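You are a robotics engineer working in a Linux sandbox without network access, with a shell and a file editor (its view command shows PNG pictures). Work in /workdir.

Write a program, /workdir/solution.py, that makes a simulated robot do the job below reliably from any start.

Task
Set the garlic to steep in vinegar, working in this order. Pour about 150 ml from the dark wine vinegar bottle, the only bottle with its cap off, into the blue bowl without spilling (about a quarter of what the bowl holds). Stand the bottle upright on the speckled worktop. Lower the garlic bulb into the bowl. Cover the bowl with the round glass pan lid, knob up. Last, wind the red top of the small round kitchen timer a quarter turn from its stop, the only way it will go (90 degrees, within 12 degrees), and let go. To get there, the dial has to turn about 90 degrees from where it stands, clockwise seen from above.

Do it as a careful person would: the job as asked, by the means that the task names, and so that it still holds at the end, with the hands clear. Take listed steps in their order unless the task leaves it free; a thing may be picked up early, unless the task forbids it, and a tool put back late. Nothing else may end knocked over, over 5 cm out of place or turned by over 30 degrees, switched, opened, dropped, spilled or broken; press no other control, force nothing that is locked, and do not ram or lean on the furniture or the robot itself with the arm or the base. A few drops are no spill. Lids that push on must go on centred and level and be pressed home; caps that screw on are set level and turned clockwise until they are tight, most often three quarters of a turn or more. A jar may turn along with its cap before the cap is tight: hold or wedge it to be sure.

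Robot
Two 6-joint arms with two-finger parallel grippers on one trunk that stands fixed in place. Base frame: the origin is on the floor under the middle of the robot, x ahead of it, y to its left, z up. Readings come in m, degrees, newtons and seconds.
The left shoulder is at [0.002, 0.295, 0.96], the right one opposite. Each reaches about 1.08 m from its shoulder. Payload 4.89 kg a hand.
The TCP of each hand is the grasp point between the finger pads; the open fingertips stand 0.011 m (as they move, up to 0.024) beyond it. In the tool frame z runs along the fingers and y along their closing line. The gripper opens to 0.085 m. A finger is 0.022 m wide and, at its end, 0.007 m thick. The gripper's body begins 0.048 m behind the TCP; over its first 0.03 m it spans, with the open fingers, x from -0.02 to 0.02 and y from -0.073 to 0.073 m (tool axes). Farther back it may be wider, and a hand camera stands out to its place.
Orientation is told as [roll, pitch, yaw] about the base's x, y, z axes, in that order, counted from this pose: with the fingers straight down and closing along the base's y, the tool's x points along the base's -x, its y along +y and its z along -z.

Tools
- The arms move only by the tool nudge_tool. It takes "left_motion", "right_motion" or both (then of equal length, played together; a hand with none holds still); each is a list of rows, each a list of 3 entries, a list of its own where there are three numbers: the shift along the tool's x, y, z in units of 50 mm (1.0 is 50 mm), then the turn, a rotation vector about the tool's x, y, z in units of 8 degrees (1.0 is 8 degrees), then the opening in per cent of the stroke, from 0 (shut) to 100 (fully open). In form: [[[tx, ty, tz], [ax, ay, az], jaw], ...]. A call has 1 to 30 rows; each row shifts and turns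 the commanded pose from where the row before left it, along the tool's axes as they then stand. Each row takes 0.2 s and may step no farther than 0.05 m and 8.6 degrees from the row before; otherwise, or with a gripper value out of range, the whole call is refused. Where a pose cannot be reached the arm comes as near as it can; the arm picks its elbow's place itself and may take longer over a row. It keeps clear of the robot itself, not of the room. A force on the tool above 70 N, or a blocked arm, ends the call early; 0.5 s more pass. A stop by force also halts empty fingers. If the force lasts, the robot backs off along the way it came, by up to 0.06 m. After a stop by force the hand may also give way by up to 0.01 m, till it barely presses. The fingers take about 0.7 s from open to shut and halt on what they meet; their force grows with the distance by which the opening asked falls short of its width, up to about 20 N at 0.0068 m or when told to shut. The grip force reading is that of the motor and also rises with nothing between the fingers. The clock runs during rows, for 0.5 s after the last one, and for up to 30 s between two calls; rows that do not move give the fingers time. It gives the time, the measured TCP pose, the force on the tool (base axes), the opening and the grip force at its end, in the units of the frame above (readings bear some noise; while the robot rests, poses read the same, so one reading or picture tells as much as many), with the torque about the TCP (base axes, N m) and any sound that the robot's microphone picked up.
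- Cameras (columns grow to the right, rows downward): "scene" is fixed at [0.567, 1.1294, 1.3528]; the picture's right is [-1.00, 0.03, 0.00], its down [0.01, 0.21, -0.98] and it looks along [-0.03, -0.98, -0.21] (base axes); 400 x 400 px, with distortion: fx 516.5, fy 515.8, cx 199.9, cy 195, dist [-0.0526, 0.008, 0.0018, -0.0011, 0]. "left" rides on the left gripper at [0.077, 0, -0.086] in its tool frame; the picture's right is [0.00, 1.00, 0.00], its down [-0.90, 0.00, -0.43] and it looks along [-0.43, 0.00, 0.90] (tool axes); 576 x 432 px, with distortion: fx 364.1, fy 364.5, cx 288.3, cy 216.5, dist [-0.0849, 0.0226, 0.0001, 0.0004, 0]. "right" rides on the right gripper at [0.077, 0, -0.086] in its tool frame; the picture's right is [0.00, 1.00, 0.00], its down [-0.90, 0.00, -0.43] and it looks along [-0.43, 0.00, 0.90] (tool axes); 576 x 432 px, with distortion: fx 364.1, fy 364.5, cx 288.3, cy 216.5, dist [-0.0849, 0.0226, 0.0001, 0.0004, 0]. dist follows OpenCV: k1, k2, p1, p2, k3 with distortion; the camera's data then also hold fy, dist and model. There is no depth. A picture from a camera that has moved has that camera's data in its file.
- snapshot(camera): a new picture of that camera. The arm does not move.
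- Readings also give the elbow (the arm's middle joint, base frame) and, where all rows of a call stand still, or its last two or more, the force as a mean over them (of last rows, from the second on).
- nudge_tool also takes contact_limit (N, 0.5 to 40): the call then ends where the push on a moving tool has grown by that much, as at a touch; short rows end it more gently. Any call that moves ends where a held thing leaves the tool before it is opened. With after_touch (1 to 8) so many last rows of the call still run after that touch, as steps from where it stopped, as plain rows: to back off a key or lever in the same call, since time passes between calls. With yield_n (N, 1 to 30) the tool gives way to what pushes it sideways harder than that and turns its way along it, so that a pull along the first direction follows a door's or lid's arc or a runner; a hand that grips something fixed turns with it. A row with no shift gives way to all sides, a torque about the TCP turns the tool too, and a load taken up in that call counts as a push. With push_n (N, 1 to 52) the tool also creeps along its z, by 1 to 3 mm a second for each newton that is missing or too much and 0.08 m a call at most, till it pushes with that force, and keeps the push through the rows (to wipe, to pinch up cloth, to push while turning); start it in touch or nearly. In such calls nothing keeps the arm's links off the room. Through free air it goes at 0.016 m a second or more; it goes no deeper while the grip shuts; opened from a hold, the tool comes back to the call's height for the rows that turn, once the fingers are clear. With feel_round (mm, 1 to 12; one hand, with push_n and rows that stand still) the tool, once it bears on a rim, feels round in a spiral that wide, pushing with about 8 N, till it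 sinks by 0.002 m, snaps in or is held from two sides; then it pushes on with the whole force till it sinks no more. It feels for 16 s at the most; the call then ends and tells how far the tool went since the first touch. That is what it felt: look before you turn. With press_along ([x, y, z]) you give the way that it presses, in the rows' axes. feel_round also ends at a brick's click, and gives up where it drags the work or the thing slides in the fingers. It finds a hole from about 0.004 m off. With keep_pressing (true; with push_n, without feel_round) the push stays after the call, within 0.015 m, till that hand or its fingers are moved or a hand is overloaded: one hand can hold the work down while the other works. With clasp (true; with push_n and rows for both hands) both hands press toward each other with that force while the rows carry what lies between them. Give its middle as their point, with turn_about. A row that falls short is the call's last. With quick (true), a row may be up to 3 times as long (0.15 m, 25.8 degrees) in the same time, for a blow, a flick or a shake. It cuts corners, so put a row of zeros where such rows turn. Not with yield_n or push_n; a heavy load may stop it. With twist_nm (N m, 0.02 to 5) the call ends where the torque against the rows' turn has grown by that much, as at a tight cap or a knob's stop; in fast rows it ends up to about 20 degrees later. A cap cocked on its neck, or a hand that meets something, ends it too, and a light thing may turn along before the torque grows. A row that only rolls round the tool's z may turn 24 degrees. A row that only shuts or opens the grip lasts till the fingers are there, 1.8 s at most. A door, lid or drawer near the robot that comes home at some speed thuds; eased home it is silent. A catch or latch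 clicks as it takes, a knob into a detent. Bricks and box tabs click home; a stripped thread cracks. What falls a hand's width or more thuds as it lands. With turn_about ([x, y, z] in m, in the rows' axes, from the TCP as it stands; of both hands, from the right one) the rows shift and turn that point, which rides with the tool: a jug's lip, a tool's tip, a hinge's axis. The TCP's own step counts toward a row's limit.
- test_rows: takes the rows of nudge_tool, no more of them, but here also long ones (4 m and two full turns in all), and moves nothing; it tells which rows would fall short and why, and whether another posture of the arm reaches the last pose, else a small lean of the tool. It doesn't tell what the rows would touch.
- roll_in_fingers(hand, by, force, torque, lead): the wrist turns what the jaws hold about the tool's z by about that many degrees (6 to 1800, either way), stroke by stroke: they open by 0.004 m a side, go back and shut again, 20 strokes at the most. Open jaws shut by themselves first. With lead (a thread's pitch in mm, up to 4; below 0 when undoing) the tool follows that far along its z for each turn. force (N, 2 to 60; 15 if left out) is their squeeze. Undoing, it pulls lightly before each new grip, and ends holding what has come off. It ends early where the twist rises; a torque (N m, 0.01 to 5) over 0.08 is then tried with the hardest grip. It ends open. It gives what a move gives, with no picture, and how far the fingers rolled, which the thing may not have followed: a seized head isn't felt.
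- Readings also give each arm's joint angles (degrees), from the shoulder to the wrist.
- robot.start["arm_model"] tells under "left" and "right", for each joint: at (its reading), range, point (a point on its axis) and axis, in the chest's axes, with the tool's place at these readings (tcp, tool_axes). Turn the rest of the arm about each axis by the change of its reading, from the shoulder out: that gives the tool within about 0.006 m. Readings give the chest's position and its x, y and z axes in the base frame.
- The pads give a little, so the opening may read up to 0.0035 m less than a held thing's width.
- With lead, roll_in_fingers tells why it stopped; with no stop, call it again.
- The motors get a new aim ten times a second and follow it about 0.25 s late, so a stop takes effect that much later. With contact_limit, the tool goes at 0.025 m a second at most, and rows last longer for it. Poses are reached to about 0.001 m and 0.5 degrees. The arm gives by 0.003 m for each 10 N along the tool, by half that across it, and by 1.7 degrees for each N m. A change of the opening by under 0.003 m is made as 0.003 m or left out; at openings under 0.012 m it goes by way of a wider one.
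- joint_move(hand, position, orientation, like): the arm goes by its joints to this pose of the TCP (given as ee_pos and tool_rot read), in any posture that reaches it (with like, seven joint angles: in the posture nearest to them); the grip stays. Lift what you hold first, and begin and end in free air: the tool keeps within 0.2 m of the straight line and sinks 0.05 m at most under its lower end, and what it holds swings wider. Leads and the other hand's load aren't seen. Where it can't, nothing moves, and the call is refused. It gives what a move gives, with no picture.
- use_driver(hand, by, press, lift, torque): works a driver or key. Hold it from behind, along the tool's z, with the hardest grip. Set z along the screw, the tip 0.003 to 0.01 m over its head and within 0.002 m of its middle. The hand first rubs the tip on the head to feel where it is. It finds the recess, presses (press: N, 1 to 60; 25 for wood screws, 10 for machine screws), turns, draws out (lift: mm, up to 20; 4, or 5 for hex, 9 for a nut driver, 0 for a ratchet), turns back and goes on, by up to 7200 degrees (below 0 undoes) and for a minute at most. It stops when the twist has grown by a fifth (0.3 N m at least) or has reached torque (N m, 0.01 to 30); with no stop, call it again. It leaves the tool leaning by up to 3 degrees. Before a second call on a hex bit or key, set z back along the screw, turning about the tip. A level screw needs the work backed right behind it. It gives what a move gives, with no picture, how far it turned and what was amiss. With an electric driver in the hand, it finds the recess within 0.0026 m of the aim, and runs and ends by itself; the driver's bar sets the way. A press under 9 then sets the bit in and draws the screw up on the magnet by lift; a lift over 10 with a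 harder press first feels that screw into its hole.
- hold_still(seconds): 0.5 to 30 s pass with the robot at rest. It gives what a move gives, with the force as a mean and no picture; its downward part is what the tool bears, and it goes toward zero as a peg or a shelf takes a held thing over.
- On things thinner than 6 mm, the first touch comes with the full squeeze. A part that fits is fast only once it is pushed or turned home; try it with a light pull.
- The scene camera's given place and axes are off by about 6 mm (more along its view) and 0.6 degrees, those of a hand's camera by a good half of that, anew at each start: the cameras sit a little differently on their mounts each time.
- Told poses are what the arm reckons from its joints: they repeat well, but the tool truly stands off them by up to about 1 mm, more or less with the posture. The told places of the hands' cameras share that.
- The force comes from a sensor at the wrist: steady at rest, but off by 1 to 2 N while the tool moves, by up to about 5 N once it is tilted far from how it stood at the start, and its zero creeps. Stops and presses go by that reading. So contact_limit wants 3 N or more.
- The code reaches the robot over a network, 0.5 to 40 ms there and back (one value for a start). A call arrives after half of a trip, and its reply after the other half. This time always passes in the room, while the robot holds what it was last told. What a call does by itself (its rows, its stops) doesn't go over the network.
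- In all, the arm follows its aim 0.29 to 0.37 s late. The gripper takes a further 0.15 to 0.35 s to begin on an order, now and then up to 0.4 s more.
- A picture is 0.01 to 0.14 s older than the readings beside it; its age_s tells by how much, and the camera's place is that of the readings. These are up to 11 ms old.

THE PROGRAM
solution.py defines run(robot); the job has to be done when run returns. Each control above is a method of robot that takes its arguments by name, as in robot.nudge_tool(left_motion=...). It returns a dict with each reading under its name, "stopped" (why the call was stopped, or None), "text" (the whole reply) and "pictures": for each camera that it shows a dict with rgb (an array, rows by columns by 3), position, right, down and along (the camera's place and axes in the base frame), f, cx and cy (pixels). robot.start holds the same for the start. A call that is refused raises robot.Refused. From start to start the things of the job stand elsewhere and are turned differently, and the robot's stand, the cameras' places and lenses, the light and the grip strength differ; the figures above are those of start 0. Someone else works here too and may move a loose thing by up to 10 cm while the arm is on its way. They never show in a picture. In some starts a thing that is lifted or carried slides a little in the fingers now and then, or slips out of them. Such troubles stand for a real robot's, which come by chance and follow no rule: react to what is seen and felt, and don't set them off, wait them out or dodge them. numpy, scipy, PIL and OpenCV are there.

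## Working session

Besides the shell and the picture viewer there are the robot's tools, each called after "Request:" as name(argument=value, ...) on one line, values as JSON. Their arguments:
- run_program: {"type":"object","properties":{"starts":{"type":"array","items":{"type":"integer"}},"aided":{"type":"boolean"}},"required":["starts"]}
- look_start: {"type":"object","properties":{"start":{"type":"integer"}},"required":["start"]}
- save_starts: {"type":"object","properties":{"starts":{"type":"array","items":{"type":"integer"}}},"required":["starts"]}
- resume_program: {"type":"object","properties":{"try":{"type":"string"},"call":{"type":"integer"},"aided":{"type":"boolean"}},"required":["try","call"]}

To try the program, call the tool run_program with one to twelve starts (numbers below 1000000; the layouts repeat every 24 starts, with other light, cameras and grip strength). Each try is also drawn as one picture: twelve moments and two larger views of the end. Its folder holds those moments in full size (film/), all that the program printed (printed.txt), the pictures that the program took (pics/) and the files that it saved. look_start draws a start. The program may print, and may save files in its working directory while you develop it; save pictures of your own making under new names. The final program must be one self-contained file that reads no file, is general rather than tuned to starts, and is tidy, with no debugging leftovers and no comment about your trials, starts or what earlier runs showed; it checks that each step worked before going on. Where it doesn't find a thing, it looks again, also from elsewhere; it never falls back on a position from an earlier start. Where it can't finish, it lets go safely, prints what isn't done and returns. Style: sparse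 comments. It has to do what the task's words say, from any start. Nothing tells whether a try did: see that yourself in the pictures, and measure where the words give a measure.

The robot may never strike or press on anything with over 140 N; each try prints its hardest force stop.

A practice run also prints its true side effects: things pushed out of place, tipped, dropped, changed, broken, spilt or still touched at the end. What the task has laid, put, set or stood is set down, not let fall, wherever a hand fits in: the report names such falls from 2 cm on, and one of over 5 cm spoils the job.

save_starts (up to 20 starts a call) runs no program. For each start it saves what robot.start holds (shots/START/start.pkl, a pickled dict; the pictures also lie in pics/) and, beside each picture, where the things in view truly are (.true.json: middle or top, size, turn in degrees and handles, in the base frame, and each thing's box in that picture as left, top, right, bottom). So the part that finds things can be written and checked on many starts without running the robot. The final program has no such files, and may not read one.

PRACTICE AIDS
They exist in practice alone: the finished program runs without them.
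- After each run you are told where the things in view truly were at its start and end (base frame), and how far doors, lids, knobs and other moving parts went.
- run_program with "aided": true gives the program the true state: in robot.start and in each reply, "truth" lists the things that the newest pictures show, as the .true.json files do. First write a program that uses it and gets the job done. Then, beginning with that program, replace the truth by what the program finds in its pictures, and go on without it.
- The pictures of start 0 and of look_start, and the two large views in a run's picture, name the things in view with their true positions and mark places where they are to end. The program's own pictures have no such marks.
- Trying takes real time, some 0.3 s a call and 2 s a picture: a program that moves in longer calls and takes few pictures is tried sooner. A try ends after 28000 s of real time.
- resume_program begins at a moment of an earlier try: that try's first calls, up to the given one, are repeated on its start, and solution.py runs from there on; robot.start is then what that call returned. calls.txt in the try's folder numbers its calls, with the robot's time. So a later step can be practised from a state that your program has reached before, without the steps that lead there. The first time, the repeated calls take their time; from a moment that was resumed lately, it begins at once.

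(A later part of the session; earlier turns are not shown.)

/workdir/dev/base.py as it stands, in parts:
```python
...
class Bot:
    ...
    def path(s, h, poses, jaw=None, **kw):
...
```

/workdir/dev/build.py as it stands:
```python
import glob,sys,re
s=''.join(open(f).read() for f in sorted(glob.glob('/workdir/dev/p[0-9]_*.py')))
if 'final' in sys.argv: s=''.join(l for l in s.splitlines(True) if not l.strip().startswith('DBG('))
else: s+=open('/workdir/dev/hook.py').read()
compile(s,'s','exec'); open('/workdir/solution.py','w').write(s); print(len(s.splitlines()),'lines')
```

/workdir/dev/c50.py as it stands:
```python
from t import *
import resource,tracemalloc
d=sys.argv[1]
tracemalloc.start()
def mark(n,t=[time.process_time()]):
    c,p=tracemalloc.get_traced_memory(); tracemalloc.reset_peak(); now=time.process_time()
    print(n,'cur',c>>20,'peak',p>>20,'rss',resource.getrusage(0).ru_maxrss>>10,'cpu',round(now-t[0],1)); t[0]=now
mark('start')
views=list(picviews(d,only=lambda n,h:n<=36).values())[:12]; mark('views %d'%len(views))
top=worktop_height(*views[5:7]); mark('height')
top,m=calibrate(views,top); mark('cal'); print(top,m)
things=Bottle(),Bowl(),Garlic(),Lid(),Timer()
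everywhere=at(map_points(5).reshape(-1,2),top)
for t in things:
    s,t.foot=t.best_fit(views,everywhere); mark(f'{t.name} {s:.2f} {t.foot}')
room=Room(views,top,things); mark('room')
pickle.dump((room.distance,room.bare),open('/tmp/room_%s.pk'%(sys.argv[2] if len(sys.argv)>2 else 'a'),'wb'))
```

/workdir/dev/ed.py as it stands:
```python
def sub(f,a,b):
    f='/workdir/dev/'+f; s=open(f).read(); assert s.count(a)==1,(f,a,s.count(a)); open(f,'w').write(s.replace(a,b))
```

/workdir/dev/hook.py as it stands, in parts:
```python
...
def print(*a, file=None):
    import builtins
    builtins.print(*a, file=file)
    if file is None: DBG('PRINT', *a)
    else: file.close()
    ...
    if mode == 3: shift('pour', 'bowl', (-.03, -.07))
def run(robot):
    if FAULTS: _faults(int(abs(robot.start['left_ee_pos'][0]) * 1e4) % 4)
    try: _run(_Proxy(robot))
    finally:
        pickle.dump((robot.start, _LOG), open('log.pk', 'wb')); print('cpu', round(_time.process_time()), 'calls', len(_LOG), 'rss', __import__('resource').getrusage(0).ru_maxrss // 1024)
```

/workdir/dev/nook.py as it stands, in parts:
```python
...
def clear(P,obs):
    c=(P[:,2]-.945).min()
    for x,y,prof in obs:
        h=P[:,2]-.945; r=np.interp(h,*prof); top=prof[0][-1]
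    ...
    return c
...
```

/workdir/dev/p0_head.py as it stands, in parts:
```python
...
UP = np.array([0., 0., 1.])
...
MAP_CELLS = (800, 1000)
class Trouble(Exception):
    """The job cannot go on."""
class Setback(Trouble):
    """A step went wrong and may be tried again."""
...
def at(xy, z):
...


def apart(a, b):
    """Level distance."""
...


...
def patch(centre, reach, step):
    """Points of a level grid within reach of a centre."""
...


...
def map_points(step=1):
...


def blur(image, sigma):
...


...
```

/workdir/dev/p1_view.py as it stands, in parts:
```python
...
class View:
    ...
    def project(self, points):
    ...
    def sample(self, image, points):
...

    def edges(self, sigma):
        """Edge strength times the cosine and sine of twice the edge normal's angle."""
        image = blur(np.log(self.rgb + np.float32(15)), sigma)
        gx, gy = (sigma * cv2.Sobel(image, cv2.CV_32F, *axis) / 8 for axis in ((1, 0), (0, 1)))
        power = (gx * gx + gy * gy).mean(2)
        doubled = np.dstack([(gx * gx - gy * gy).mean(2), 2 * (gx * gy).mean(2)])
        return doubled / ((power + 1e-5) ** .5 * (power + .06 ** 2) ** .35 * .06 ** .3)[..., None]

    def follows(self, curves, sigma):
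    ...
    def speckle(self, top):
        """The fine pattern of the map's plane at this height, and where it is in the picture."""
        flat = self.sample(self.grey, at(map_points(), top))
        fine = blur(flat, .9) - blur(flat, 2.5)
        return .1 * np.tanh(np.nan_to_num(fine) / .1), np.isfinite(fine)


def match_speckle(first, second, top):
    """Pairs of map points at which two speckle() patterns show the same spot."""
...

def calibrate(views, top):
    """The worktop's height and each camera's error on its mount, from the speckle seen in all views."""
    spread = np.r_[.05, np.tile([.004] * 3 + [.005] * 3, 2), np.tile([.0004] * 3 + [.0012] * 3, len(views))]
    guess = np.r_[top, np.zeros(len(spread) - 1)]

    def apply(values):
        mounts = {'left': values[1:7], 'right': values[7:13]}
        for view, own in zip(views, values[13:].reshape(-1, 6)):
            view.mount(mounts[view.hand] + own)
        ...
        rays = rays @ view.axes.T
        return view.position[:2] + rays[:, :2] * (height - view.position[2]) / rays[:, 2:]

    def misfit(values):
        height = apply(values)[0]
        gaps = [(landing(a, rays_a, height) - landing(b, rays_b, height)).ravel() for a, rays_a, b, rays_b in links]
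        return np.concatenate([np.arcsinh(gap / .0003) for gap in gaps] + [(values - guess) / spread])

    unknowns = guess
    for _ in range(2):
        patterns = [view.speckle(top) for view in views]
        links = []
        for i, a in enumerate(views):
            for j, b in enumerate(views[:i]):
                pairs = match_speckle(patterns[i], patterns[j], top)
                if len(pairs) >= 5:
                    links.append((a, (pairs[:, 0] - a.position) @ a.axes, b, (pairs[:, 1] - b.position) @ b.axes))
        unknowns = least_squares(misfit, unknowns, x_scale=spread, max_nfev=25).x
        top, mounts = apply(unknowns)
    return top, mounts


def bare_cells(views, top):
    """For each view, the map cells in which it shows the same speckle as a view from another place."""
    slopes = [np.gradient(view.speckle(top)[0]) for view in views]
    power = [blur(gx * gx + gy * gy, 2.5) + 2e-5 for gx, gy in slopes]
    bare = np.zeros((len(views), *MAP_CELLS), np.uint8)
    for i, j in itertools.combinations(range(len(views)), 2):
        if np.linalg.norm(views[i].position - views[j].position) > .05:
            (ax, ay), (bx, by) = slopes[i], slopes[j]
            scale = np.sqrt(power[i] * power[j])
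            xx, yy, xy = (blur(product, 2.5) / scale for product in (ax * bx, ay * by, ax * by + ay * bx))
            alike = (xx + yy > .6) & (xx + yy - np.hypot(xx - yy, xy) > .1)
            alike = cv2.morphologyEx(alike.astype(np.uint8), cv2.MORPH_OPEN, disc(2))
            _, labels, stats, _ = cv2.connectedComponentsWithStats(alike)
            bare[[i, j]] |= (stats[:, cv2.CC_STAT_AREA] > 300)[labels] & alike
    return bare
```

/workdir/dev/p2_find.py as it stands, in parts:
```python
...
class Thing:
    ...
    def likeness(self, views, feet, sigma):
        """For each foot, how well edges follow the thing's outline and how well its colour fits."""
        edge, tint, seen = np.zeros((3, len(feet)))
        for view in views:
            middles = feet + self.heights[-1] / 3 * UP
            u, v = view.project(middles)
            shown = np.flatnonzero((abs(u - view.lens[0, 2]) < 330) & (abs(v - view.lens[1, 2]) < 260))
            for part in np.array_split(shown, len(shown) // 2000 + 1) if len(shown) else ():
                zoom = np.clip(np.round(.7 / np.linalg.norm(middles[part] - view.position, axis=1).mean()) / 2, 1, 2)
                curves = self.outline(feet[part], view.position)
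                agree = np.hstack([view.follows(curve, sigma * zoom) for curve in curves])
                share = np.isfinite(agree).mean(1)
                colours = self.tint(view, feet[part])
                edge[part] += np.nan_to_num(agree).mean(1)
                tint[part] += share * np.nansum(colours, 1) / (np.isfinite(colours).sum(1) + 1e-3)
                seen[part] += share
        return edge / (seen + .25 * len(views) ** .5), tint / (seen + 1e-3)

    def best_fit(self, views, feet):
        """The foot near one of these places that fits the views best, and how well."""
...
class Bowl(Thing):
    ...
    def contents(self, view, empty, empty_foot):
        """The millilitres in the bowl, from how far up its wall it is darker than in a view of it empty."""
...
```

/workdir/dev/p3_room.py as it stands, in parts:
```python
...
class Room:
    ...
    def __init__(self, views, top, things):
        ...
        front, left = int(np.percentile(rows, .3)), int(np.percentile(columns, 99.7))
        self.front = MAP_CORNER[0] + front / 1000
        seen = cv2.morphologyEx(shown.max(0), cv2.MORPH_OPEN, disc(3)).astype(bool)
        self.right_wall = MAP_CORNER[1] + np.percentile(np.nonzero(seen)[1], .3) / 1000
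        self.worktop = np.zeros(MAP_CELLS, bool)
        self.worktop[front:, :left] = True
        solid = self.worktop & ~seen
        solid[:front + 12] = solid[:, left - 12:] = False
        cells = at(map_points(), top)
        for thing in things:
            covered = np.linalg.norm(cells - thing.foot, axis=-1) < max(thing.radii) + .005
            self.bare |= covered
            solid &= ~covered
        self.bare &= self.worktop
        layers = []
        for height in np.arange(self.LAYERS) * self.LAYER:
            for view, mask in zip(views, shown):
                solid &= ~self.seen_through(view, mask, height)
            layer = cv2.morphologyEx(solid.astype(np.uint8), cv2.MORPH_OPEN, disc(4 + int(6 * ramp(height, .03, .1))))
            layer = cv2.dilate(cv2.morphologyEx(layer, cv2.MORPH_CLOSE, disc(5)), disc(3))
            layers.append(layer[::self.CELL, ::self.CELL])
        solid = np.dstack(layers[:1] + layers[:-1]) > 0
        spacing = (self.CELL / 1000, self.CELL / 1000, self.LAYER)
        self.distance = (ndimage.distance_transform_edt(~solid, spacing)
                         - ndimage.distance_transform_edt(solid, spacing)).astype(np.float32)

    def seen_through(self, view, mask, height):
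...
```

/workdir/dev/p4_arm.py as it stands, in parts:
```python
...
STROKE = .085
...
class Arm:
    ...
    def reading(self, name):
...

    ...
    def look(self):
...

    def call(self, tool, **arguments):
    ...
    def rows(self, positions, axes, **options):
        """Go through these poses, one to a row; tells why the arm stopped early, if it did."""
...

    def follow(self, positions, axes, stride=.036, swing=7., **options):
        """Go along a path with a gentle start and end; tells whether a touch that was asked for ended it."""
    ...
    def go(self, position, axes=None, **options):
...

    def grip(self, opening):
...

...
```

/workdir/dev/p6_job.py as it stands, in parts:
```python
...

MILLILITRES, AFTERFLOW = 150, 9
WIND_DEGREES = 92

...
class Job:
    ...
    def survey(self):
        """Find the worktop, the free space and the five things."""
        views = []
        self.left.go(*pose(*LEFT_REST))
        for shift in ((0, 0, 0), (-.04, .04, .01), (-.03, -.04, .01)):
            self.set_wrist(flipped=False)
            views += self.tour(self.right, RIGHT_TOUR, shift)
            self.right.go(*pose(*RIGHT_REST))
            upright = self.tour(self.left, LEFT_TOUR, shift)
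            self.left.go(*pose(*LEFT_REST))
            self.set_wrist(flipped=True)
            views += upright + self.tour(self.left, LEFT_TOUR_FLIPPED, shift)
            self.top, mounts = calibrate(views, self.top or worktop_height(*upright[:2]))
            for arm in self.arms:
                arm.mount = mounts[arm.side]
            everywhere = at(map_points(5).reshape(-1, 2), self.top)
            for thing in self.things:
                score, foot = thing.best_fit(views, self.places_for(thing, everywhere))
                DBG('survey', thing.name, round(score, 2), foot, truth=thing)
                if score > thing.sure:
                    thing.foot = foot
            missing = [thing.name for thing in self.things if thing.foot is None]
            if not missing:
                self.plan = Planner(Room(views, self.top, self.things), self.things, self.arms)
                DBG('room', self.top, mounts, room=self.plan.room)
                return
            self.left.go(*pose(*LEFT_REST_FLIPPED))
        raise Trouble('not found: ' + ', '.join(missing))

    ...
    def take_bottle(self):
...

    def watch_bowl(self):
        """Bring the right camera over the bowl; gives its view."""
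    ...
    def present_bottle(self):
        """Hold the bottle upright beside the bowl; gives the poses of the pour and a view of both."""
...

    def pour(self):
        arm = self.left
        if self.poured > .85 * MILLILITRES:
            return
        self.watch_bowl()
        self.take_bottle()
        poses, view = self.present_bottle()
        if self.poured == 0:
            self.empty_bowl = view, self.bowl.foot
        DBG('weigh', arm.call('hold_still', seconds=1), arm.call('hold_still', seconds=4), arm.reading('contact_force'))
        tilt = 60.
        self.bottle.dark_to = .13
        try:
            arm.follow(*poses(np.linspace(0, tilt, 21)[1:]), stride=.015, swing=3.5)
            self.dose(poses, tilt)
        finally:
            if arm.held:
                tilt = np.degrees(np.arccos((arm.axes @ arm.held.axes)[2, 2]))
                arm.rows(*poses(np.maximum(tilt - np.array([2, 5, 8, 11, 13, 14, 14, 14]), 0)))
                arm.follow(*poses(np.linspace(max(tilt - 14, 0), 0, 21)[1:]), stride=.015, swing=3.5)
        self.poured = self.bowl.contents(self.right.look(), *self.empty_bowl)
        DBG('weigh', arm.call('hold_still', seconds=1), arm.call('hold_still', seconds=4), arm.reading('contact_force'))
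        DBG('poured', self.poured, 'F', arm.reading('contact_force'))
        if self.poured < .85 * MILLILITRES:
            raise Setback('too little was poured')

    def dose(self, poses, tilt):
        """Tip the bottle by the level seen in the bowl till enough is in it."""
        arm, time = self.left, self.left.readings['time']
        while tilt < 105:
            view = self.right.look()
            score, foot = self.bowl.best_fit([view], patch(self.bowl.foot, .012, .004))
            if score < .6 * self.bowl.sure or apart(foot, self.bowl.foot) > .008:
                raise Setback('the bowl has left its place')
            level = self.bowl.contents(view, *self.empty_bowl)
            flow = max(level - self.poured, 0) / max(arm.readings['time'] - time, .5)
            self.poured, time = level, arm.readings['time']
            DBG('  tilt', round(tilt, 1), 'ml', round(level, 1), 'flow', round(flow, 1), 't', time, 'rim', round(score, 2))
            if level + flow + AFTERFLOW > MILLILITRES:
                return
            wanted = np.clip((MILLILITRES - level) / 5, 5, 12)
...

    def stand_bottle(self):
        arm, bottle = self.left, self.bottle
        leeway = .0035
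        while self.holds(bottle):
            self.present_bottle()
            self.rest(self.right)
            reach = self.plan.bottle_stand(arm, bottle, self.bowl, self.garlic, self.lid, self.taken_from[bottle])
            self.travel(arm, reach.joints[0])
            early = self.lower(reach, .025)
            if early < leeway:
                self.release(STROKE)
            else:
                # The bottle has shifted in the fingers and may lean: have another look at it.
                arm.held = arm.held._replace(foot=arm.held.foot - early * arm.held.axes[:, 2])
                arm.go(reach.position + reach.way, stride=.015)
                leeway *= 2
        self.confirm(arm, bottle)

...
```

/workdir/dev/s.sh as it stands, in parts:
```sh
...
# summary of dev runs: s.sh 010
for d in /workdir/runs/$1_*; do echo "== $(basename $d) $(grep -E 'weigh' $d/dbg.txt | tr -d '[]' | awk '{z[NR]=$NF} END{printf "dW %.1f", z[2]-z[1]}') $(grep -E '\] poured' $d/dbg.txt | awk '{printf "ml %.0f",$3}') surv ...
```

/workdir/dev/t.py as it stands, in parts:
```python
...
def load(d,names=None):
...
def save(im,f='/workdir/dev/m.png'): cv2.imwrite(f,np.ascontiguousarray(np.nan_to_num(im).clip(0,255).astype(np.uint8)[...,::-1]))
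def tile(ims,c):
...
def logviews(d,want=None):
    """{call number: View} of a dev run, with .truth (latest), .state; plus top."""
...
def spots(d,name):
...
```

View /workdir/dev/m.png

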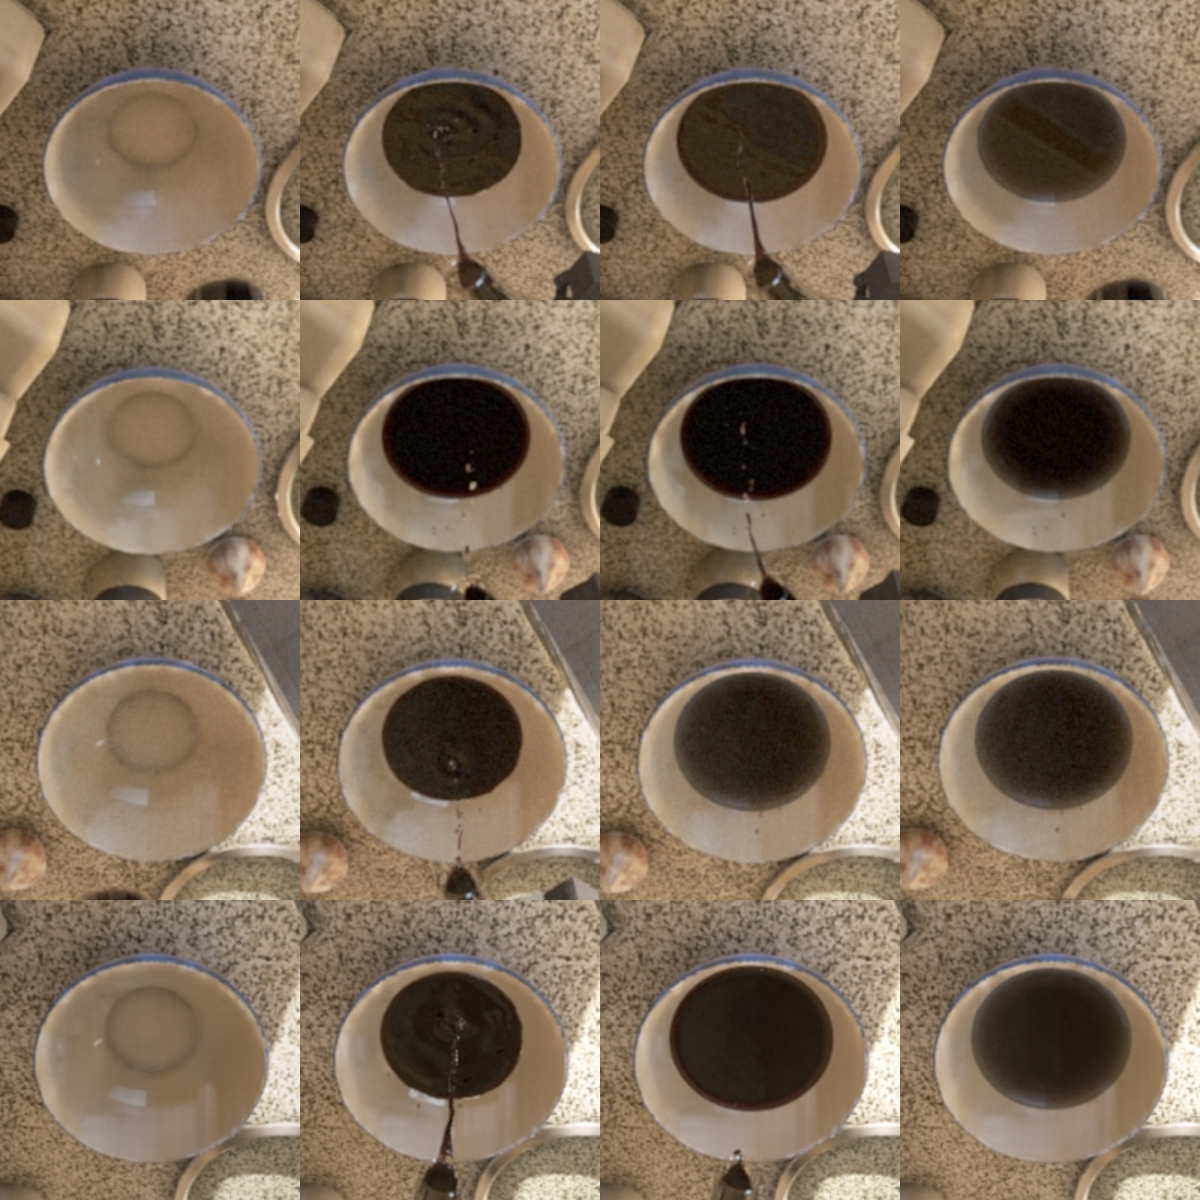

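```bash
cd /workdir/dev && cat > c52.py <<'EOF'
from t import *
import matplotlib; matplotlib.use('Agg'); import matplotlib.pyplot as plt
S=[]
for f in sorted(glob.glob('../runs/01[0-4]_*/dbg.txt')):
    L=open(f).read().split('\n'); rows=[]
    for l in L:
        if '  tilt' in l: p=l.split(); rows.append((float(p[8]),float(p[2]),float(p[4])))
        if '] poured' in l: S.append((f.split('/')[2],np.array(rows),float(l.split()[2]))); break
pickle.dump(S,open('/tmp/S.pk','wb'))
fig,ax=plt.subplots(2,2,figsize=(14,9))
for i,(n,r,fin) in enumerate(S):
    k=np.argmax(r[:,2]>2); t=r[:,0]-r[k,0]
    a=ax[i%2,0]; l,=a.plot(t[k-1:],r[k-1:,2]+0,'.-',lw=.7); a.plot(t[-1]+2,fin,'o',c=l.get_color())
    ax[i%2,1].plot(r[k-1:,1],r[k-1:,2],'.-',lw=.7)
plt.tight_layout(); plt.savefig('m.png',dpi=80); print(len(S), np.array([s[2] for s in S]).round())
EOF
python3 c52.py; python3 - <<'EOF'
import pickle
st,log=pickle.load(open('/workdir/runs/013_start25/log.pk','rb'))
for n,k,o in log[116:123]:
    for t in o.get('truth') or []:
        if t['name'] in('cereal bowl','wine vinegar bottle'): print(n,t)
print(log[117][2]['text'][:900]); print(log[118][2]['text'][:900])
EOF
```

```text
snapshot {'name': 'wine vinegar bottle', 'centre': [0.597, 0.001, 1.149], 'size': [0.078, 0.078, 0.253], 'yaw': -78.0, 'tilt': 1, 'foot_top_z': [1.021, 1.276]}
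snapshot {'name': 'cereal bowl', 'centre': [0.56, -0.14, 0.979], 'size': [0.15, 0.148, 0.068], 'yaw': -90.0, 'tilt': 0, 'foot_top_z': [0.945, 1.013]}
hold_still {'name': 'wine vinegar bottle', 'centre': [0.597, 0.0, 1.149], 'size': [0.078, 0.078, 0.253], 'yaw': -78.0, 'tilt': 1, 'foot_top_z': [1.021, 1.276]}
hold_still {'name': 'cereal bowl', 'centre': [0.56, -0.14, 0.979], 'size': [0.15, 0.148, 0.068], 'yaw': -90.0, 'tilt': 0, 'foot_top_z': [0.945, 1.013]}
hold_still {'name': 'wine vinegar bottle', 'centre': [0.597, 0.0, 1.149], 'size': [0.078, 0.078, 0.253], 'yaw': -78.0, 'tilt': 1, 'foot_top_z': [1.021, 1.276]}
hold_still {'name': 'cereal bowl', 'centre': [0.56, -0.14, 0.979], 'size': [0.15, 0.148, 0.068], 'yaw': -90.0, 'tilt': 0, 'foot_top_z': [0.945, 1.013]}
nudge_tool {'name': 'wine vinegar bottle', 'centre': [0.598, 0.001, 1.149], 'size': [0.078, 0.078, 0.253], 'yaw': -79.0, 'tilt': 1, 'foot_top_z': [1.022, 1.277]}
nudge_tool {'name': 'cereal bowl', 'centre': [0.56, -0.14, 0.979], 'size': [0.15, 0.148, 0.068], 'yaw': -90.0, 'tilt': 0, 'foot_top_z': [0.945, 1.013]}
nudge_tool {'name': 'wine vinegar bottle', 'centre': [0.598, 0.001, 1.149], 'size': [0.078, 0.078, 0.253], 'yaw': -79.0, 'tilt': 1, 'foot_top_z': [1.022, 1.277]}
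nudge_tool {'name': 'cereal bowl', 'centre': [0.56, -0.14, 0.979], 'size': [0.15, 0.148, 0.068], 'yaw': -90.0, 'tilt': 0, 'foot_top_z': [0.945, 1.013]}
snapshot {'name': 'wine vinegar bottle', 'centre': [0.598, 0.001, 1.149], 'size': [0.078, 0.078, 0.253], 'yaw': -79.0, 'tilt': 1, 'foot_top_z': [1.022, 1.277]}
snapshot {'name': 'cereal bowl', 'centre': [0.56, -0.14, 0.979], 'size': [0.15, 0.148, 0.068], 'yaw': -90.0, 'tilt': 0, 'foot_top_z': [0.945, 1.013]}
nudge_tool {'name': 'wine vinegar bottle', 'centre': [0.598, 0.001, 1.149], 'size': [0.078, 0.078, 0.253], 'yaw': -79.0, 'tilt': 1, 'foot_top_z': [1.022, 1.277]}
nudge_tool {'name': 'cereal bowl', 'centre': [0.56, -0.14, 0.979], 'size': [0.15, 0.148, 0.068], 'yaw': -90.0, 'tilt': 0, 'foot_top_z': [0.945, 1.013]}
time: 155.8
left_ee_pos: [0.5948, 0.0011, 1.1188]
left_tool_rot: [-0.5, 71.2, 164.7]
left_contact_force: [-3.4, 3.5, -6.9]
left_mean force: [-3.5, 3.57, -6.74]
left_moment: [-0.09, 0.15, -0.34]
left_opening: 0.0776
left_finger_force: 21.7
left_joint angles: [32.7, 14.7, 0.0, 87.0, -7.9, -106.9, 5.8]
left_elbow: [0.147, 0.3561, 1.3712]
right_ee_pos: [0.4901, -0.1996, 1.2449]
right_tool_rot: [0.0, -12.0, 39.7]
right_contact_force: [-0.2, -1.2, -0.9]
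right_mean force: [-0.2, -1.19, -0.84]
right_moment: [0.18, -0.05, 0.02]
right_opening: 0.0852
right_finger_force: 0.0
right_joint angles: [7.7, -9.2, 0.0, 86.8, 87.8, 83.7, -31.4]
right_elbow: [-0.0089, -0.4217, 1.379]
chest position: [0.0002, 0.0, 0.96]
chest axes: [[1.0, 0.0, -0.0002], [0.0, 1.0, 0.0], [0.0002, 0.0, 1.0]]
time: 160.3
left_ee_pos: [0.5948, 0.0011, 1.1188]
left_tool_rot: [-0.5, 71.2, 164.7]
left_contact_force: [-3.5, 3.5, -6.6]
left_mean force: [-3.49, 3.54, -6.73]
left_moment: [-0.09, 0.17, -0.34]
left_opening: 0.0776
left_finger_force: 21.3
left_joint angles: [32.7, 14.7, 0.0, 87.0, -7.9, -106.9, 5.8]
left_elbow: [0.147, 0.3561, 1.3712]
right_ee_pos: [0.4901, -0.1996, 1.2449]
right_tool_rot: [0.0, -12.0, 39.7]
right_contact_force: [-0.5, -1.3, -0.8]
right_mean force: [-0.23, -1.23, -0.83]
right_moment: [0.18, -0.09, 0.01]
right_opening: 0.0852
right_finger_force: 0.2
right_joint angles: [7.7, -9.2, 0.0, 86.8, 87.8, 83.7, -31.4]
right_elbow: [-0.0089, -0.4217, 1.379]
chest position: [0.0002, 0.0, 0.96]
chest axes: [[1.0, 0.0, -0.0002], [0.0, 1.0, 0.0], [0.0002, 0.0, 1.0]]Traceback (most recent call last):
  File "/workdir/dev/c52.py", line 2, in <module>
    import matplotlib; matplotlib.use('Agg'); import matplotlib.pyplot as plt
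    ^^^^^^^^^^^^^^^^^
ModuleNotFoundError: No module named 'matplotlib'
```

View /workdir/dev/m.png

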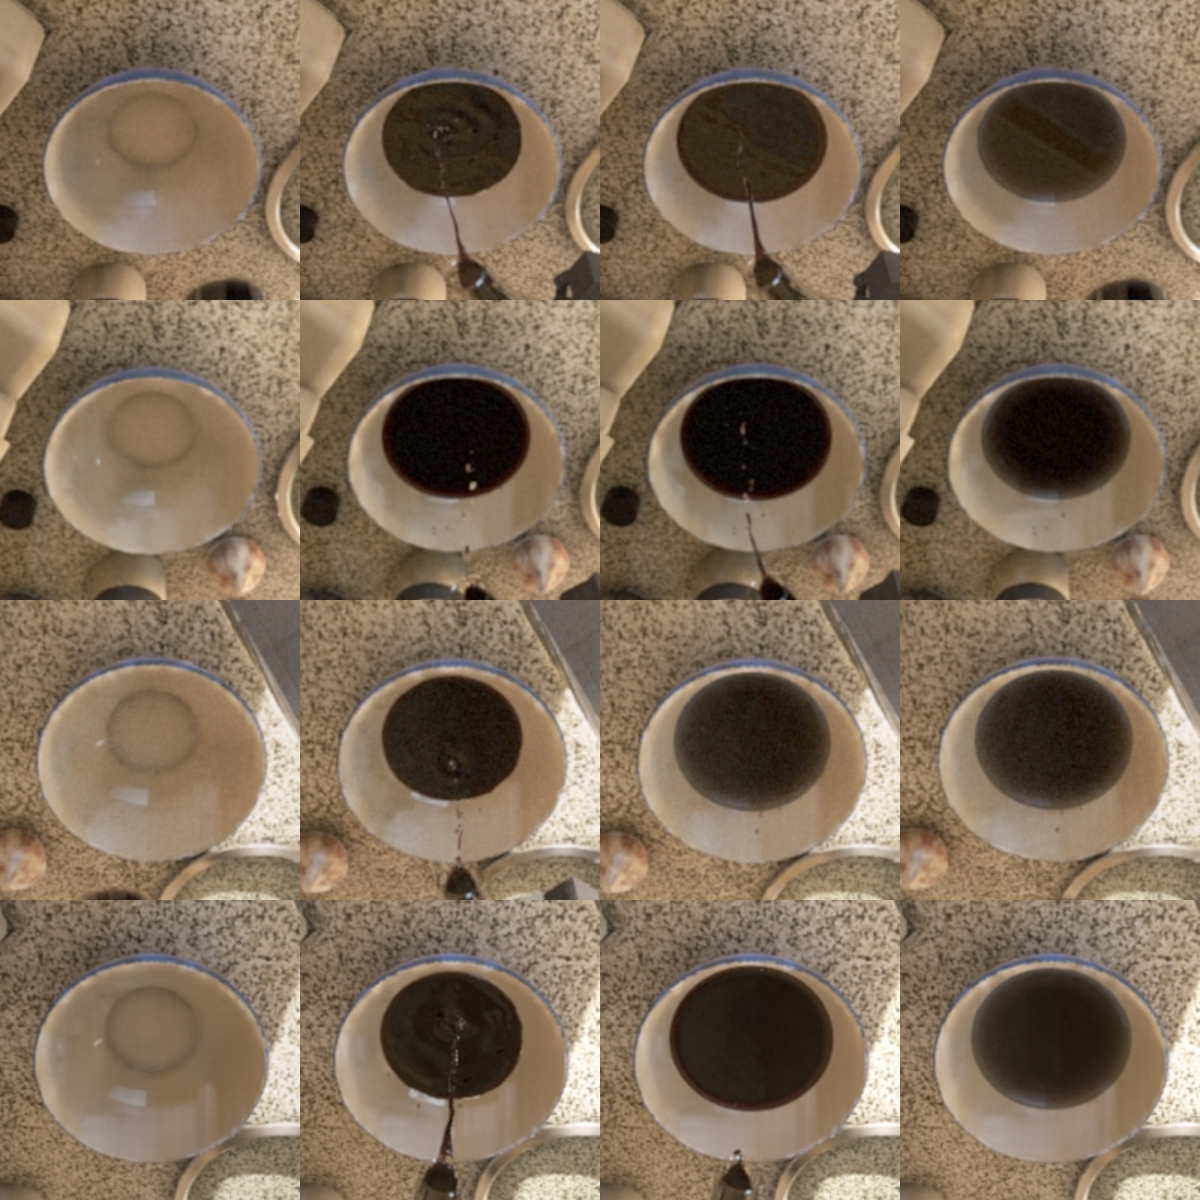

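```bash
cd /workdir/dev && cat > c52.py <<'EOF'
from t import *
S=[]
for f in sorted(glob.glob('../runs/01[0-4]_*/dbg.txt')):
    L=open(f).read().split('\n'); rows=[]
    for l in L:
        if '  tilt' in l: p=l.split(); rows.append((float(p[8]),float(p[2]),float(p[4])))
        if '] poured' in l: S.append((f.split('/')[2],np.array(rows),float(l.split()[2]))); break
pickle.dump(S,open('/tmp/S.pk','wb'))
for n,r,fin in S[8:]:
    k=np.argmax(r[:,2]>2)
    print(n[:3],n[9:],'dt %.2f'%np.diff(r[k:,0]).mean(),'tilt %.1f-%.1f'%(r[k,1],r[-1,1]),' '.join('%d'%x for x in r[k:,2]),'=> %.0f'%fin)
EOF
python3 c52.py; for s in 110 112 117; do grep nudge ../runs/015_start$s/calls.txt | awk '$1>70 && $1<90{printf "%s ",$2}'; echo; done
```

```text
011 0 dt 1.00 tilt 78.0-82.5 7 14 24 31 39 47 58 66 70 80 86 92 103 113 119 121 122 125 131 137 => 154
011 14 dt 1.05 tilt 78.0-82.3 7 18 27 37 43 45 57 68 76 84 92 97 104 118 121 122 127 131 140 => 153
011 17 dt 0.96 tilt 78.0-83.0 4 14 22 34 41 49 53 59 66 80 86 92 97 107 115 119 126 129 129 129 137 => 151
011 19 dt 0.97 tilt 78.0-83.1 6 19 26 33 40 46 56 65 79 80 88 94 98 105 115 127 127 127 127 127 136 => 159
011 2 dt 1.01 tilt 78.0-82.7 7 14 25 37 43 50 59 63 71 84 92 95 102 115 117 126 127 127 129 133 140 => 157
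011 20 dt 1.04 tilt 78.0-82.3 7 16 27 35 43 50 58 68 75 82 87 101 110 121 115 115 121 127 134 => 148
011 4 dt 0.97 tilt 78.0-82.0 5 19 25 34 37 44 54 65 73 75 88 95 103 105 112 118 126 134 => 144
011 7 dt 0.96 tilt 78.0-82.5 6 16 32 43 40 42 52 62 69 77 82 89 97 108 117 119 123 126 129 129 134 140 => 154
012 1 dt 1.05 tilt 78.0-82.7 8 18 26 33 42 49 58 69 75 81 89 97 108 114 117 122 130 133 136 136 140 => 157
012 10 dt 0.94 tilt 78.0-82.8 4 13 21 33 40 43 53 56 62 78 90 89 92 98 112 119 122 122 130 131 133 139 => 150
012 22 dt 0.98 tilt 78.0-82.1 5 16 29 38 39 43 52 62 73 76 86 92 104 108 113 122 127 133 131 146 => 148
012 23 dt 0.98 tilt 78.0-82.1 9 15 21 33 44 47 50 59 75 82 83 91 104 112 114 117 125 136 => 145
012 3 dt 0.97 tilt 78.0-82.8 5 16 28 35 37 45 53 61 71 74 88 95 101 108 113 118 127 127 129 134 133 143 => 159
013 24 dt 0.95 tilt 78.0-82.6 6 17 23 34 40 43 54 62 73 76 86 90 98 110 117 117 115 127 133 134 136 142 => 157
013 25 dt 0.98 tilt 78.0-82.5 5 19 27 31 40 49 54 61 72 77 84 98 103 107 114 117 123 127 133 133 139 => 153
013 26 dt 1.02 tilt 78.0-83.2 5 15 25 31 34 43 56 59 70 82 91 95 104 109 114 117 127 133 136 137 137 143 => 159
013 29 dt 0.99 tilt 78.0-82.5 7 17 25 34 38 47 63 65 63 72 88 95 102 105 115 118 123 130 129 131 140 => 153
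014 51 dt 1.04 tilt 78.0-83.2 2 13 21 29 36 43 53 61 67 80 84 91 99 109 115 121 127 127 129 137 => 153
014 53 dt 1.03 tilt 78.0-82.1 9 20 27 33 42 52 56 59 69 83 91 96 99 113 127 => 141
014 54 dt 0.96 tilt 78.0-82.7 9 15 23 37 40 43 52 62 66 74 83 92 102 107 109 118 126 129 130 134 136 142 => 157
014 56 dt 1.11 tilt 78.0-82.8 6 18 29 37 47 53 58 72 78 84 91 101 110 112 117 129 133 133 134 143 => 162
014 57 dt 1.04 tilt 78.0-82.4 5 15 27 33 39 50 58 69 72 84 88 97 104 115 119 119 126 130 139 => 150
014 60 dt 0.96 tilt 78.0-82.7 5 17 27 29 38 47 55 58 68 81 84 90 96 107 117 121 127 127 127 130 137 => 157
134.0 135.6 137.2 140.6 142.2 143.7 145.2 148.7 150.1 
110.8 112.4 115.6 117.1 118.7 122.4 123.8 126.6 133.8 136.2 
121.9 124.6 125.9 127.2 128.4 132.0 133.6 134.9 136.4 
```

```bash
cd /workdir/dev && cat > c53.py <<'EOF'
from t import *
ims=[]
for d in sorted(glob.glob('../runs/01[34]_*')):
    txt=open(d+'/dbg.txt').read().split('\n')
    k0=int([l for l in txt if '] hold' in l and 'False' in l][0].split(']')[0][1:]); kp=int([l for l in txt if '] poured' in l][0].split(']')[0][1:])
    V,top=logviews(d,set([k0])|set(range(kp-9,kp+25)))
    b=Bowl(); b.foot=[f for k,f in spots(d,'bowl') if k==k0][-1]
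    ks=[k for k in V if V[k].hand=='right' and k>k0 and np.linalg.norm(V[k].position-V[k0].position)<.003]
    print(d[8:],' '.join(f'{k}@{V[k].state["time"]:.0f}:{b.contents(V[k],V[k0],b.foot):.0f}' for k in ks))
    if d[-2:] in('56','60'):
        u,v=map(int,V[k0].project(b.foot+.04*UP))
        ims+=[cv2.resize(255*(np.pad(V[k].rgb,((100,100),(100,100),(0,0)))[v+20:v+160,u+20:u+180]/255)**.7,None,fx=2,fy=2) for k in ks[-3:]]
save(tile(ims,3))
EOF
python3 c53.py
```

```text
013_start24 116@148:135 118@149:138 120@150:142 123@158:157 128@167:157 135@188:156 138@192:156
013_start25 110@145:133 112@146:133 114@147:139 117@154:153 122@164:154
013_start26 115@153:138 117@154:138 119@155:144 122@163:160 130@176:159 137@199:160 140@203:160
013_start29 110@147:129 112@148:132 114@149:141 117@156:153 122@166:153
014_start51 105@142:129 107@143:130 109@144:139 112@152:154 117@161:154 124@182:154
014_start53 95@134:101 97@136:115 99@137:129 102@144:142 107@154:142
014_start54 109@140:135 111@141:138 113@142:144 116@150:157 121@159:157
014_start56 105@142:135 107@143:136 109@144:144 112@152:164 117@161:164
014_start57 103@142:126 105@143:130 107@144:139 110@152:150 115@161:148
014_start60 107@137:129 109@138:130 111@139:138 114@147:157 119@156:157
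```

View /workdir/dev/m.png

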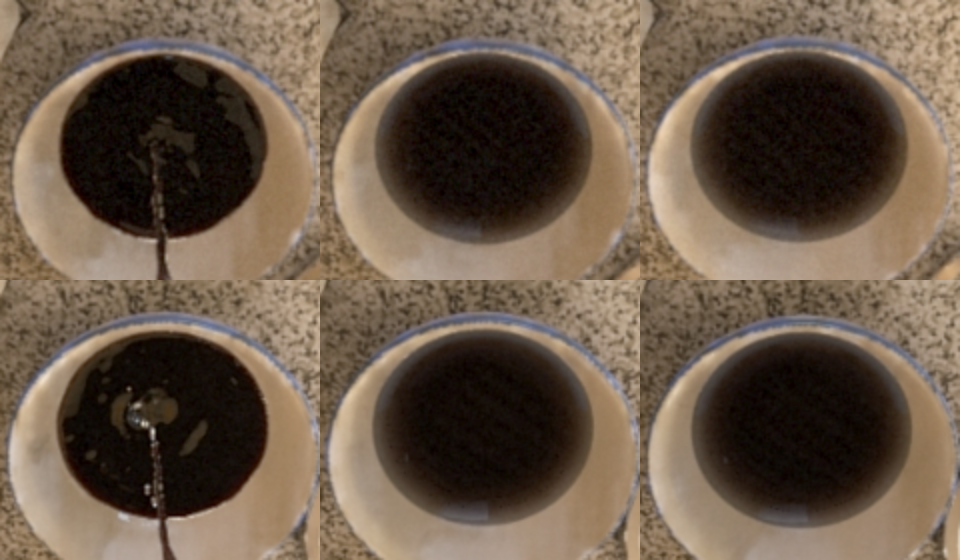

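```bash
cd /workdir/dev && cat > /tmp/e.py <<'EOF'
import sys; sys.path.insert(0,'/workdir/dev')
from ed import sub
s=open('p6_job.py').read()
a=s.index("    def pour(self):"); b=s.index("    def stand_bottle(self):")
s=s[:a]+'''    def pour(self):
        if self.poured > ENOUGH:
            return
        self.watch_bowl()
        self.take_bottle()
        poses, view = self.present_bottle()
        if self.poured == 0:
            self.empty_bowl = view, self.bowl.foot
        self.bottle.dark_to = .13
        try:
            self.top_up(poses, self.dose(poses))
        finally:
            if self.left.held:
                self.tip(poses, 0)

    def tip(self, poses, tilt, swing=3.5):
        arm = self.left
        now = np.degrees(np.arccos(min((arm.axes @ arm.held.axes)[2, 2], 1)))
        arm.follow(*poses(np.linspace(now, tilt, 21)[1:]), stride=.015, swing=swing)

    def gauge(self):
        """The millilitres seen in the bowl."""
        view = self.right.look()
        score, foot = self.bowl.best_fit([view], patch(self.bowl.foot, .012, .004))
        if score < .6 * self.bowl.sure or apart(foot, self.bowl.foot) > .008:
            raise Setback('the bowl has left its place')
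        self.poured = self.bowl.contents(view, *self.empty_bowl)
        return self.poured

    def dose(self, poses):
        """Tip the bottle by the level seen in the bowl till about enough is in it; gives the last tilt."""
        arm, tilt = self.left, 60.
        times, levels = [arm.readings['time']], [self.gauge()]
        self.tip(poses, tilt)
        while tilt < STEEPEST:
            times.append(arm.readings['time'])
            levels.append(self.gauge())
            flow, level = np.polyfit(np.subtract(times[-3:], times[-1]), levels[-3:], 1)
            DBG('  tilt', round(tilt, 1), 'ml', round(levels[-1], 1), 'flow', round(flow, 1), 't', times[-1], 'fit', round(level, 1))
            if level + np.clip(flow, 0, 8) + AFTERFLOW > MILLILITRES:
                return tilt
            wanted = np.clip((MILLILITRES - level) / 5, 5, 12)
            tilt += 1.5 if levels[-1] < levels[0] + 2 else np.clip(.08 * (wanted - flow), -1, .8)
            if arm.rows(*poses([tilt])):
                raise Setback('the hand met something while pouring')
        raise Trouble('the bottle has run dry')

    def top_up(self, poses, tilt):
        """Waves blur the level: stop the stream, let them settle and add what is missing in dashes."""
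        before = None
        while tilt < STEEPEST:
            self.tip(poses, tilt - 14)
            self.left.call('hold_still', seconds=5)
            level = self.gauge()
            DBG('poured', round(level, 1), 'tilt', round(tilt, 1))
            if level > ENOUGH:
                return
            if before is not None and level < before + 8:
                tilt += .4
            before = level
            self.tip(poses, tilt, swing=1.5)
            self.left.call('hold_still', seconds=1)
        raise Trouble('the bottle has run dry')

'''+s[b:]
s=s.replace("MILLILITRES, AFTERFLOW = 150, 9\n","MILLILITRES, ENOUGH, AFTERFLOW = 150, 140, 9\nSTEEPEST = 105\n")
open('p6_job.py','w').write(s)

sub('p1_view.py', """        return doubled / ((power + 1e-5) ** .5 * (power + .06 ** 2) ** .35 * .06 ** .3)[..., None]
""", """        return np.float16(doubled / ((power + 1e-5) ** .5 * (power + .06 ** 2) ** .35 * .06 ** .3)[..., None])
""")
sub('p1_view.py', """        flat = self.sample(self.grey, at(map_points(), top))
""", """        flat = np.vstack([self.sample(self.grey, at(strip, top)) for strip in np.split(map_points(), 16)])
""")
sub('p1_view.py', """    unknowns = guess
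    for _ in range(2):
        patterns = [view.speckle(top) for view in views]
        links = []
        for i, a in enumerate(views):
            for j, b in enumerate(views[:i]):
                pairs = match_speckle(patterns[i], patterns[j], top)
                if len(pairs) >= 5:
                    links.append((a, (pairs[:, 0] - a.position) @ a.axes, b, (pairs[:, 1] - b.position) @ b.axes))
""", """    unknowns = guess
    for _ in range(2):
        links = list(shared_rays(views, top))
""")
sub('p1_view.py', """def calibrate(views, top):""", '''def shared_rays(views, top):
    """For pairs of views, the rays in each camera's axes that meet at the same spots of speckle."""
    patterns = [view.speckle(top) for view in views]
    for i, a in enumerate(views):
        for j, b in enumerate(views[:i]):
            pairs = match_speckle(patterns[i], patterns[j], top)
            if len(pairs) >= 5:
                yield a, (pairs[:, 0] - a.position) @ a.axes, b, (pairs[:, 1] - b.position) @ b.axes


def calibrate(views, top):''')
sub('p1_view.py', """    slopes = [np.gradient(view.speckle(top)[0]) for view in views]
    power = [blur(gx * gx + gy * gy, 2.5) + 2e-5 for gx, gy in slopes]
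    bare = np.zeros((len(views), *MAP_CELLS), np.uint8)
    for i, j in itertools.combinations(range(len(views)), 2):
        if np.linalg.norm(views[i].position - views[j].position) > .05:
            (ax, ay), (bx, by) = slopes[i], slopes[j]
            scale = np.sqrt(power[i] * power[j])
""", """    patterns = [np.float16(view.speckle(top)[0]) for view in views]
    bare = np.zeros((len(views), *MAP_CELLS), np.uint8)
    for i, j in itertools.combinations(range(len(views)), 2):
        if np.linalg.norm(views[i].position - views[j].position) > .05:
            (ax, ay), (bx, by) = (np.gradient(np.float32(patterns[k])) for k in (i, j))
            scale = np.sqrt((blur(ax * ax + ay * ay, 2.5) + 2e-5) * (blur(bx * bx + by * by, 2.5) + 2e-5))
""")
sub('p3_room.py', """        cells = at(map_points(), top)
        for thing in things:
            covered = np.linalg.norm(cells - thing.foot, axis=-1) < max(thing.radii) + .005
""", """        for thing in things:
            covered = apart(map_points(), thing.foot[:2]) < max(thing.radii) + .005
""")
sub('p3_room.py', """        solid = np.dstack(layers[:1] + layers[:-1]) > 0
        spacing = (self.CELL / 1000, self.CELL / 1000, self.LAYER)
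        self.distance = (ndimage.distance_transform_edt(~solid, spacing)
                         - ndimage.distance_transform_edt(solid, spacing)).astype(np.float32)
""", '''        solid = np.array(layers[:1] + layers[:-1]) > 0
        self.distance = self.distance_to(solid) - self.distance_to(~solid)

    def distance_to(self, layers):
        """By row, column and layer, the distance to the nearest cell that is set in these layers."""
        level = np.array([cv2.distanceTransform(np.uint8(~layer), cv2.DIST_L2, cv2.DIST_MASK_PRECISE) for layer in layers])
        level = np.minimum(level * self.CELL / 1000, 1) ** 2
        heights = self.LAYER * np.arange(self.LAYERS, dtype=np.float32)[:, None, None]
        return np.sqrt(np.dstack([(level + (heights - height) ** 2).min(0) for height in heights]))
''')
sub('p3_room.py', "layers.append(layer[::self.CELL, ::self.CELL])", "layers.append(layer[::self.CELL, ::self.CELL].copy())")
sub('p6_job.py', """            missing = [thing.name for thing in self.things if thing.foot is None]
""", """            for view in views:
                view.edge_images.clear()
            missing = [thing.name for thing in self.things if thing.foot is None]
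""")
EOF
python3 /tmp/e.py; sed -i 's/^room=Room/[v.edge_images.clear() for v in views]; room=Room/' c50.py; python3 c50.py ../runs/015_start109 b; python3 - <<'EOF'
import pickle,numpy as np
a,b=(pickle.load(open(f'/tmp/room_{k}.pk','rb')) for k in 'ab')
d=abs(a[0]-b[0]); print(b[0].dtype,d.max(),np.percentile(d,[99,99.9]),(a[1]!=b[1]).sum())
EOF
```

```text
start cur 0 peak 0 rss 94 cpu 0.0
views 12 cur 57 peak 71 rss 171 cpu 0.4
height cur 57 peak 97 rss 212 cpu 3.3
cal cur 57 peak 136 rss 255 cpu 16.8
0.9450743755838481 {'left': array([-0.0013,  0.0025, -0.0006, -0.0007, -0.0006, -0.0014]), 'right': array([-0.0007,  0.0047, -0.001 , -0.0011,  0.0031,  0.0006])}
bottle 0.68 [0.8035 0.11   0.9451] cur 88 peak 115 rss 255 cpu 11.4
bowl 0.76 [ 0.56   -0.1407  0.9451] cur 92 peak 119 rss 255 cpu 3.2
garlic 0.54 [0.6711 0.0828 0.9451] cur 92 peak 103 rss 255 cpu 2.3
lid 0.83 [0.4996 0.0396 0.9451] cur 92 peak 112 rss 255 cpu 4.5
timer 0.89 [ 0.4869 -0.2923  0.9451] cur 92 peak 103 rss 255 cpu 2.1
room cur 70 peak 135 rss 255 cpu 4.0
float32 5.9604645e-08 [2.98023224e-08 2.98023224e-08] 2
```

```bash
cd /workdir/dev && cat > /tmp/e.py <<'EOF'
import sys; sys.path.insert(0,'/workdir/dev')
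from ed import sub
sub('p1_view.py', "return np.float16(doubled /", "return np.float32(doubled /")
sub('p3_room.py', """        level = np.array([cv2.distanceTransform(np.uint8(~layer), cv2.DIST_L2, cv2.DIST_MASK_PRECISE) for layer in layers])
        level = np.minimum(level * self.CELL / 1000, 1) ** 2
""", """        cells = [cv2.distanceTransform(np.uint8(~layer), cv2.DIST_L2, cv2.DIST_MASK_PRECISE) for layer in layers]
        level = np.minimum(np.array(cells) * self.CELL / 1000, 1) ** 2
""")
sub('hook.py', "def run(robot):\n", '''WEIGH = True
def _weigh(j, label):
    """bottle stands on the worktop between shut fingers; compare lifted with and without it"""
    arm = j.left; held, arm.held = arm.held, None
    p, ax = arm.position, arm.axes; out = []
    def mean():
        arm.call('hold_still', seconds=.5); arm.call('hold_still', seconds=1); return arm.reading('mean force')[2]
    for _ in range(4):
        arm.grip(STROKE); arm.go(p + .008 * UP, ax, stride=.004); a = mean(); arm.go(p, ax, stride=.004)
        arm.grip(0.); arm.go(p + .008 * UP, ax, stride=.004); b = mean()
        arm.go(p - .003 * UP, ax, stride=.003, contact_limit=4); out += [a, b]
    arm.grip(STROKE); arm.go(p + .008 * UP, ax, stride=.004); out.append(mean()); arm.go(p, ax, stride=.004); arm.grip(0.)
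    o = np.array(out); w = (o[:-1:2] + o[2::2]) / 2 - o[1::2]
    print('WEIGHT', label, w.round(2), w.mean().round(3)); arm.held = held
def _weighing():
    g, r = Job.grasp, Job.release
    def grasp(j, arm, thing, *a, **k):
        reach = g(j, arm, thing, *a, **k)
        if thing is j.bottle: _weigh(j, 'before')
        return reach
    def release(j, opening):
        if j.left.held.thing is j.bottle: _weigh(j, 'after')
        r(j, opening)
    Job.grasp, Job.release = grasp, release
    for n in ('add_garlic', 'cover_bowl', 'wind_timer'): setattr(Job, n, lambda j: None)
def run(robot):
    if WEIGH: _weighing()
''')
EOF
python3 /tmp/e.py; cd ..; python3 dev/build.py
```

```text
1514 lines
```

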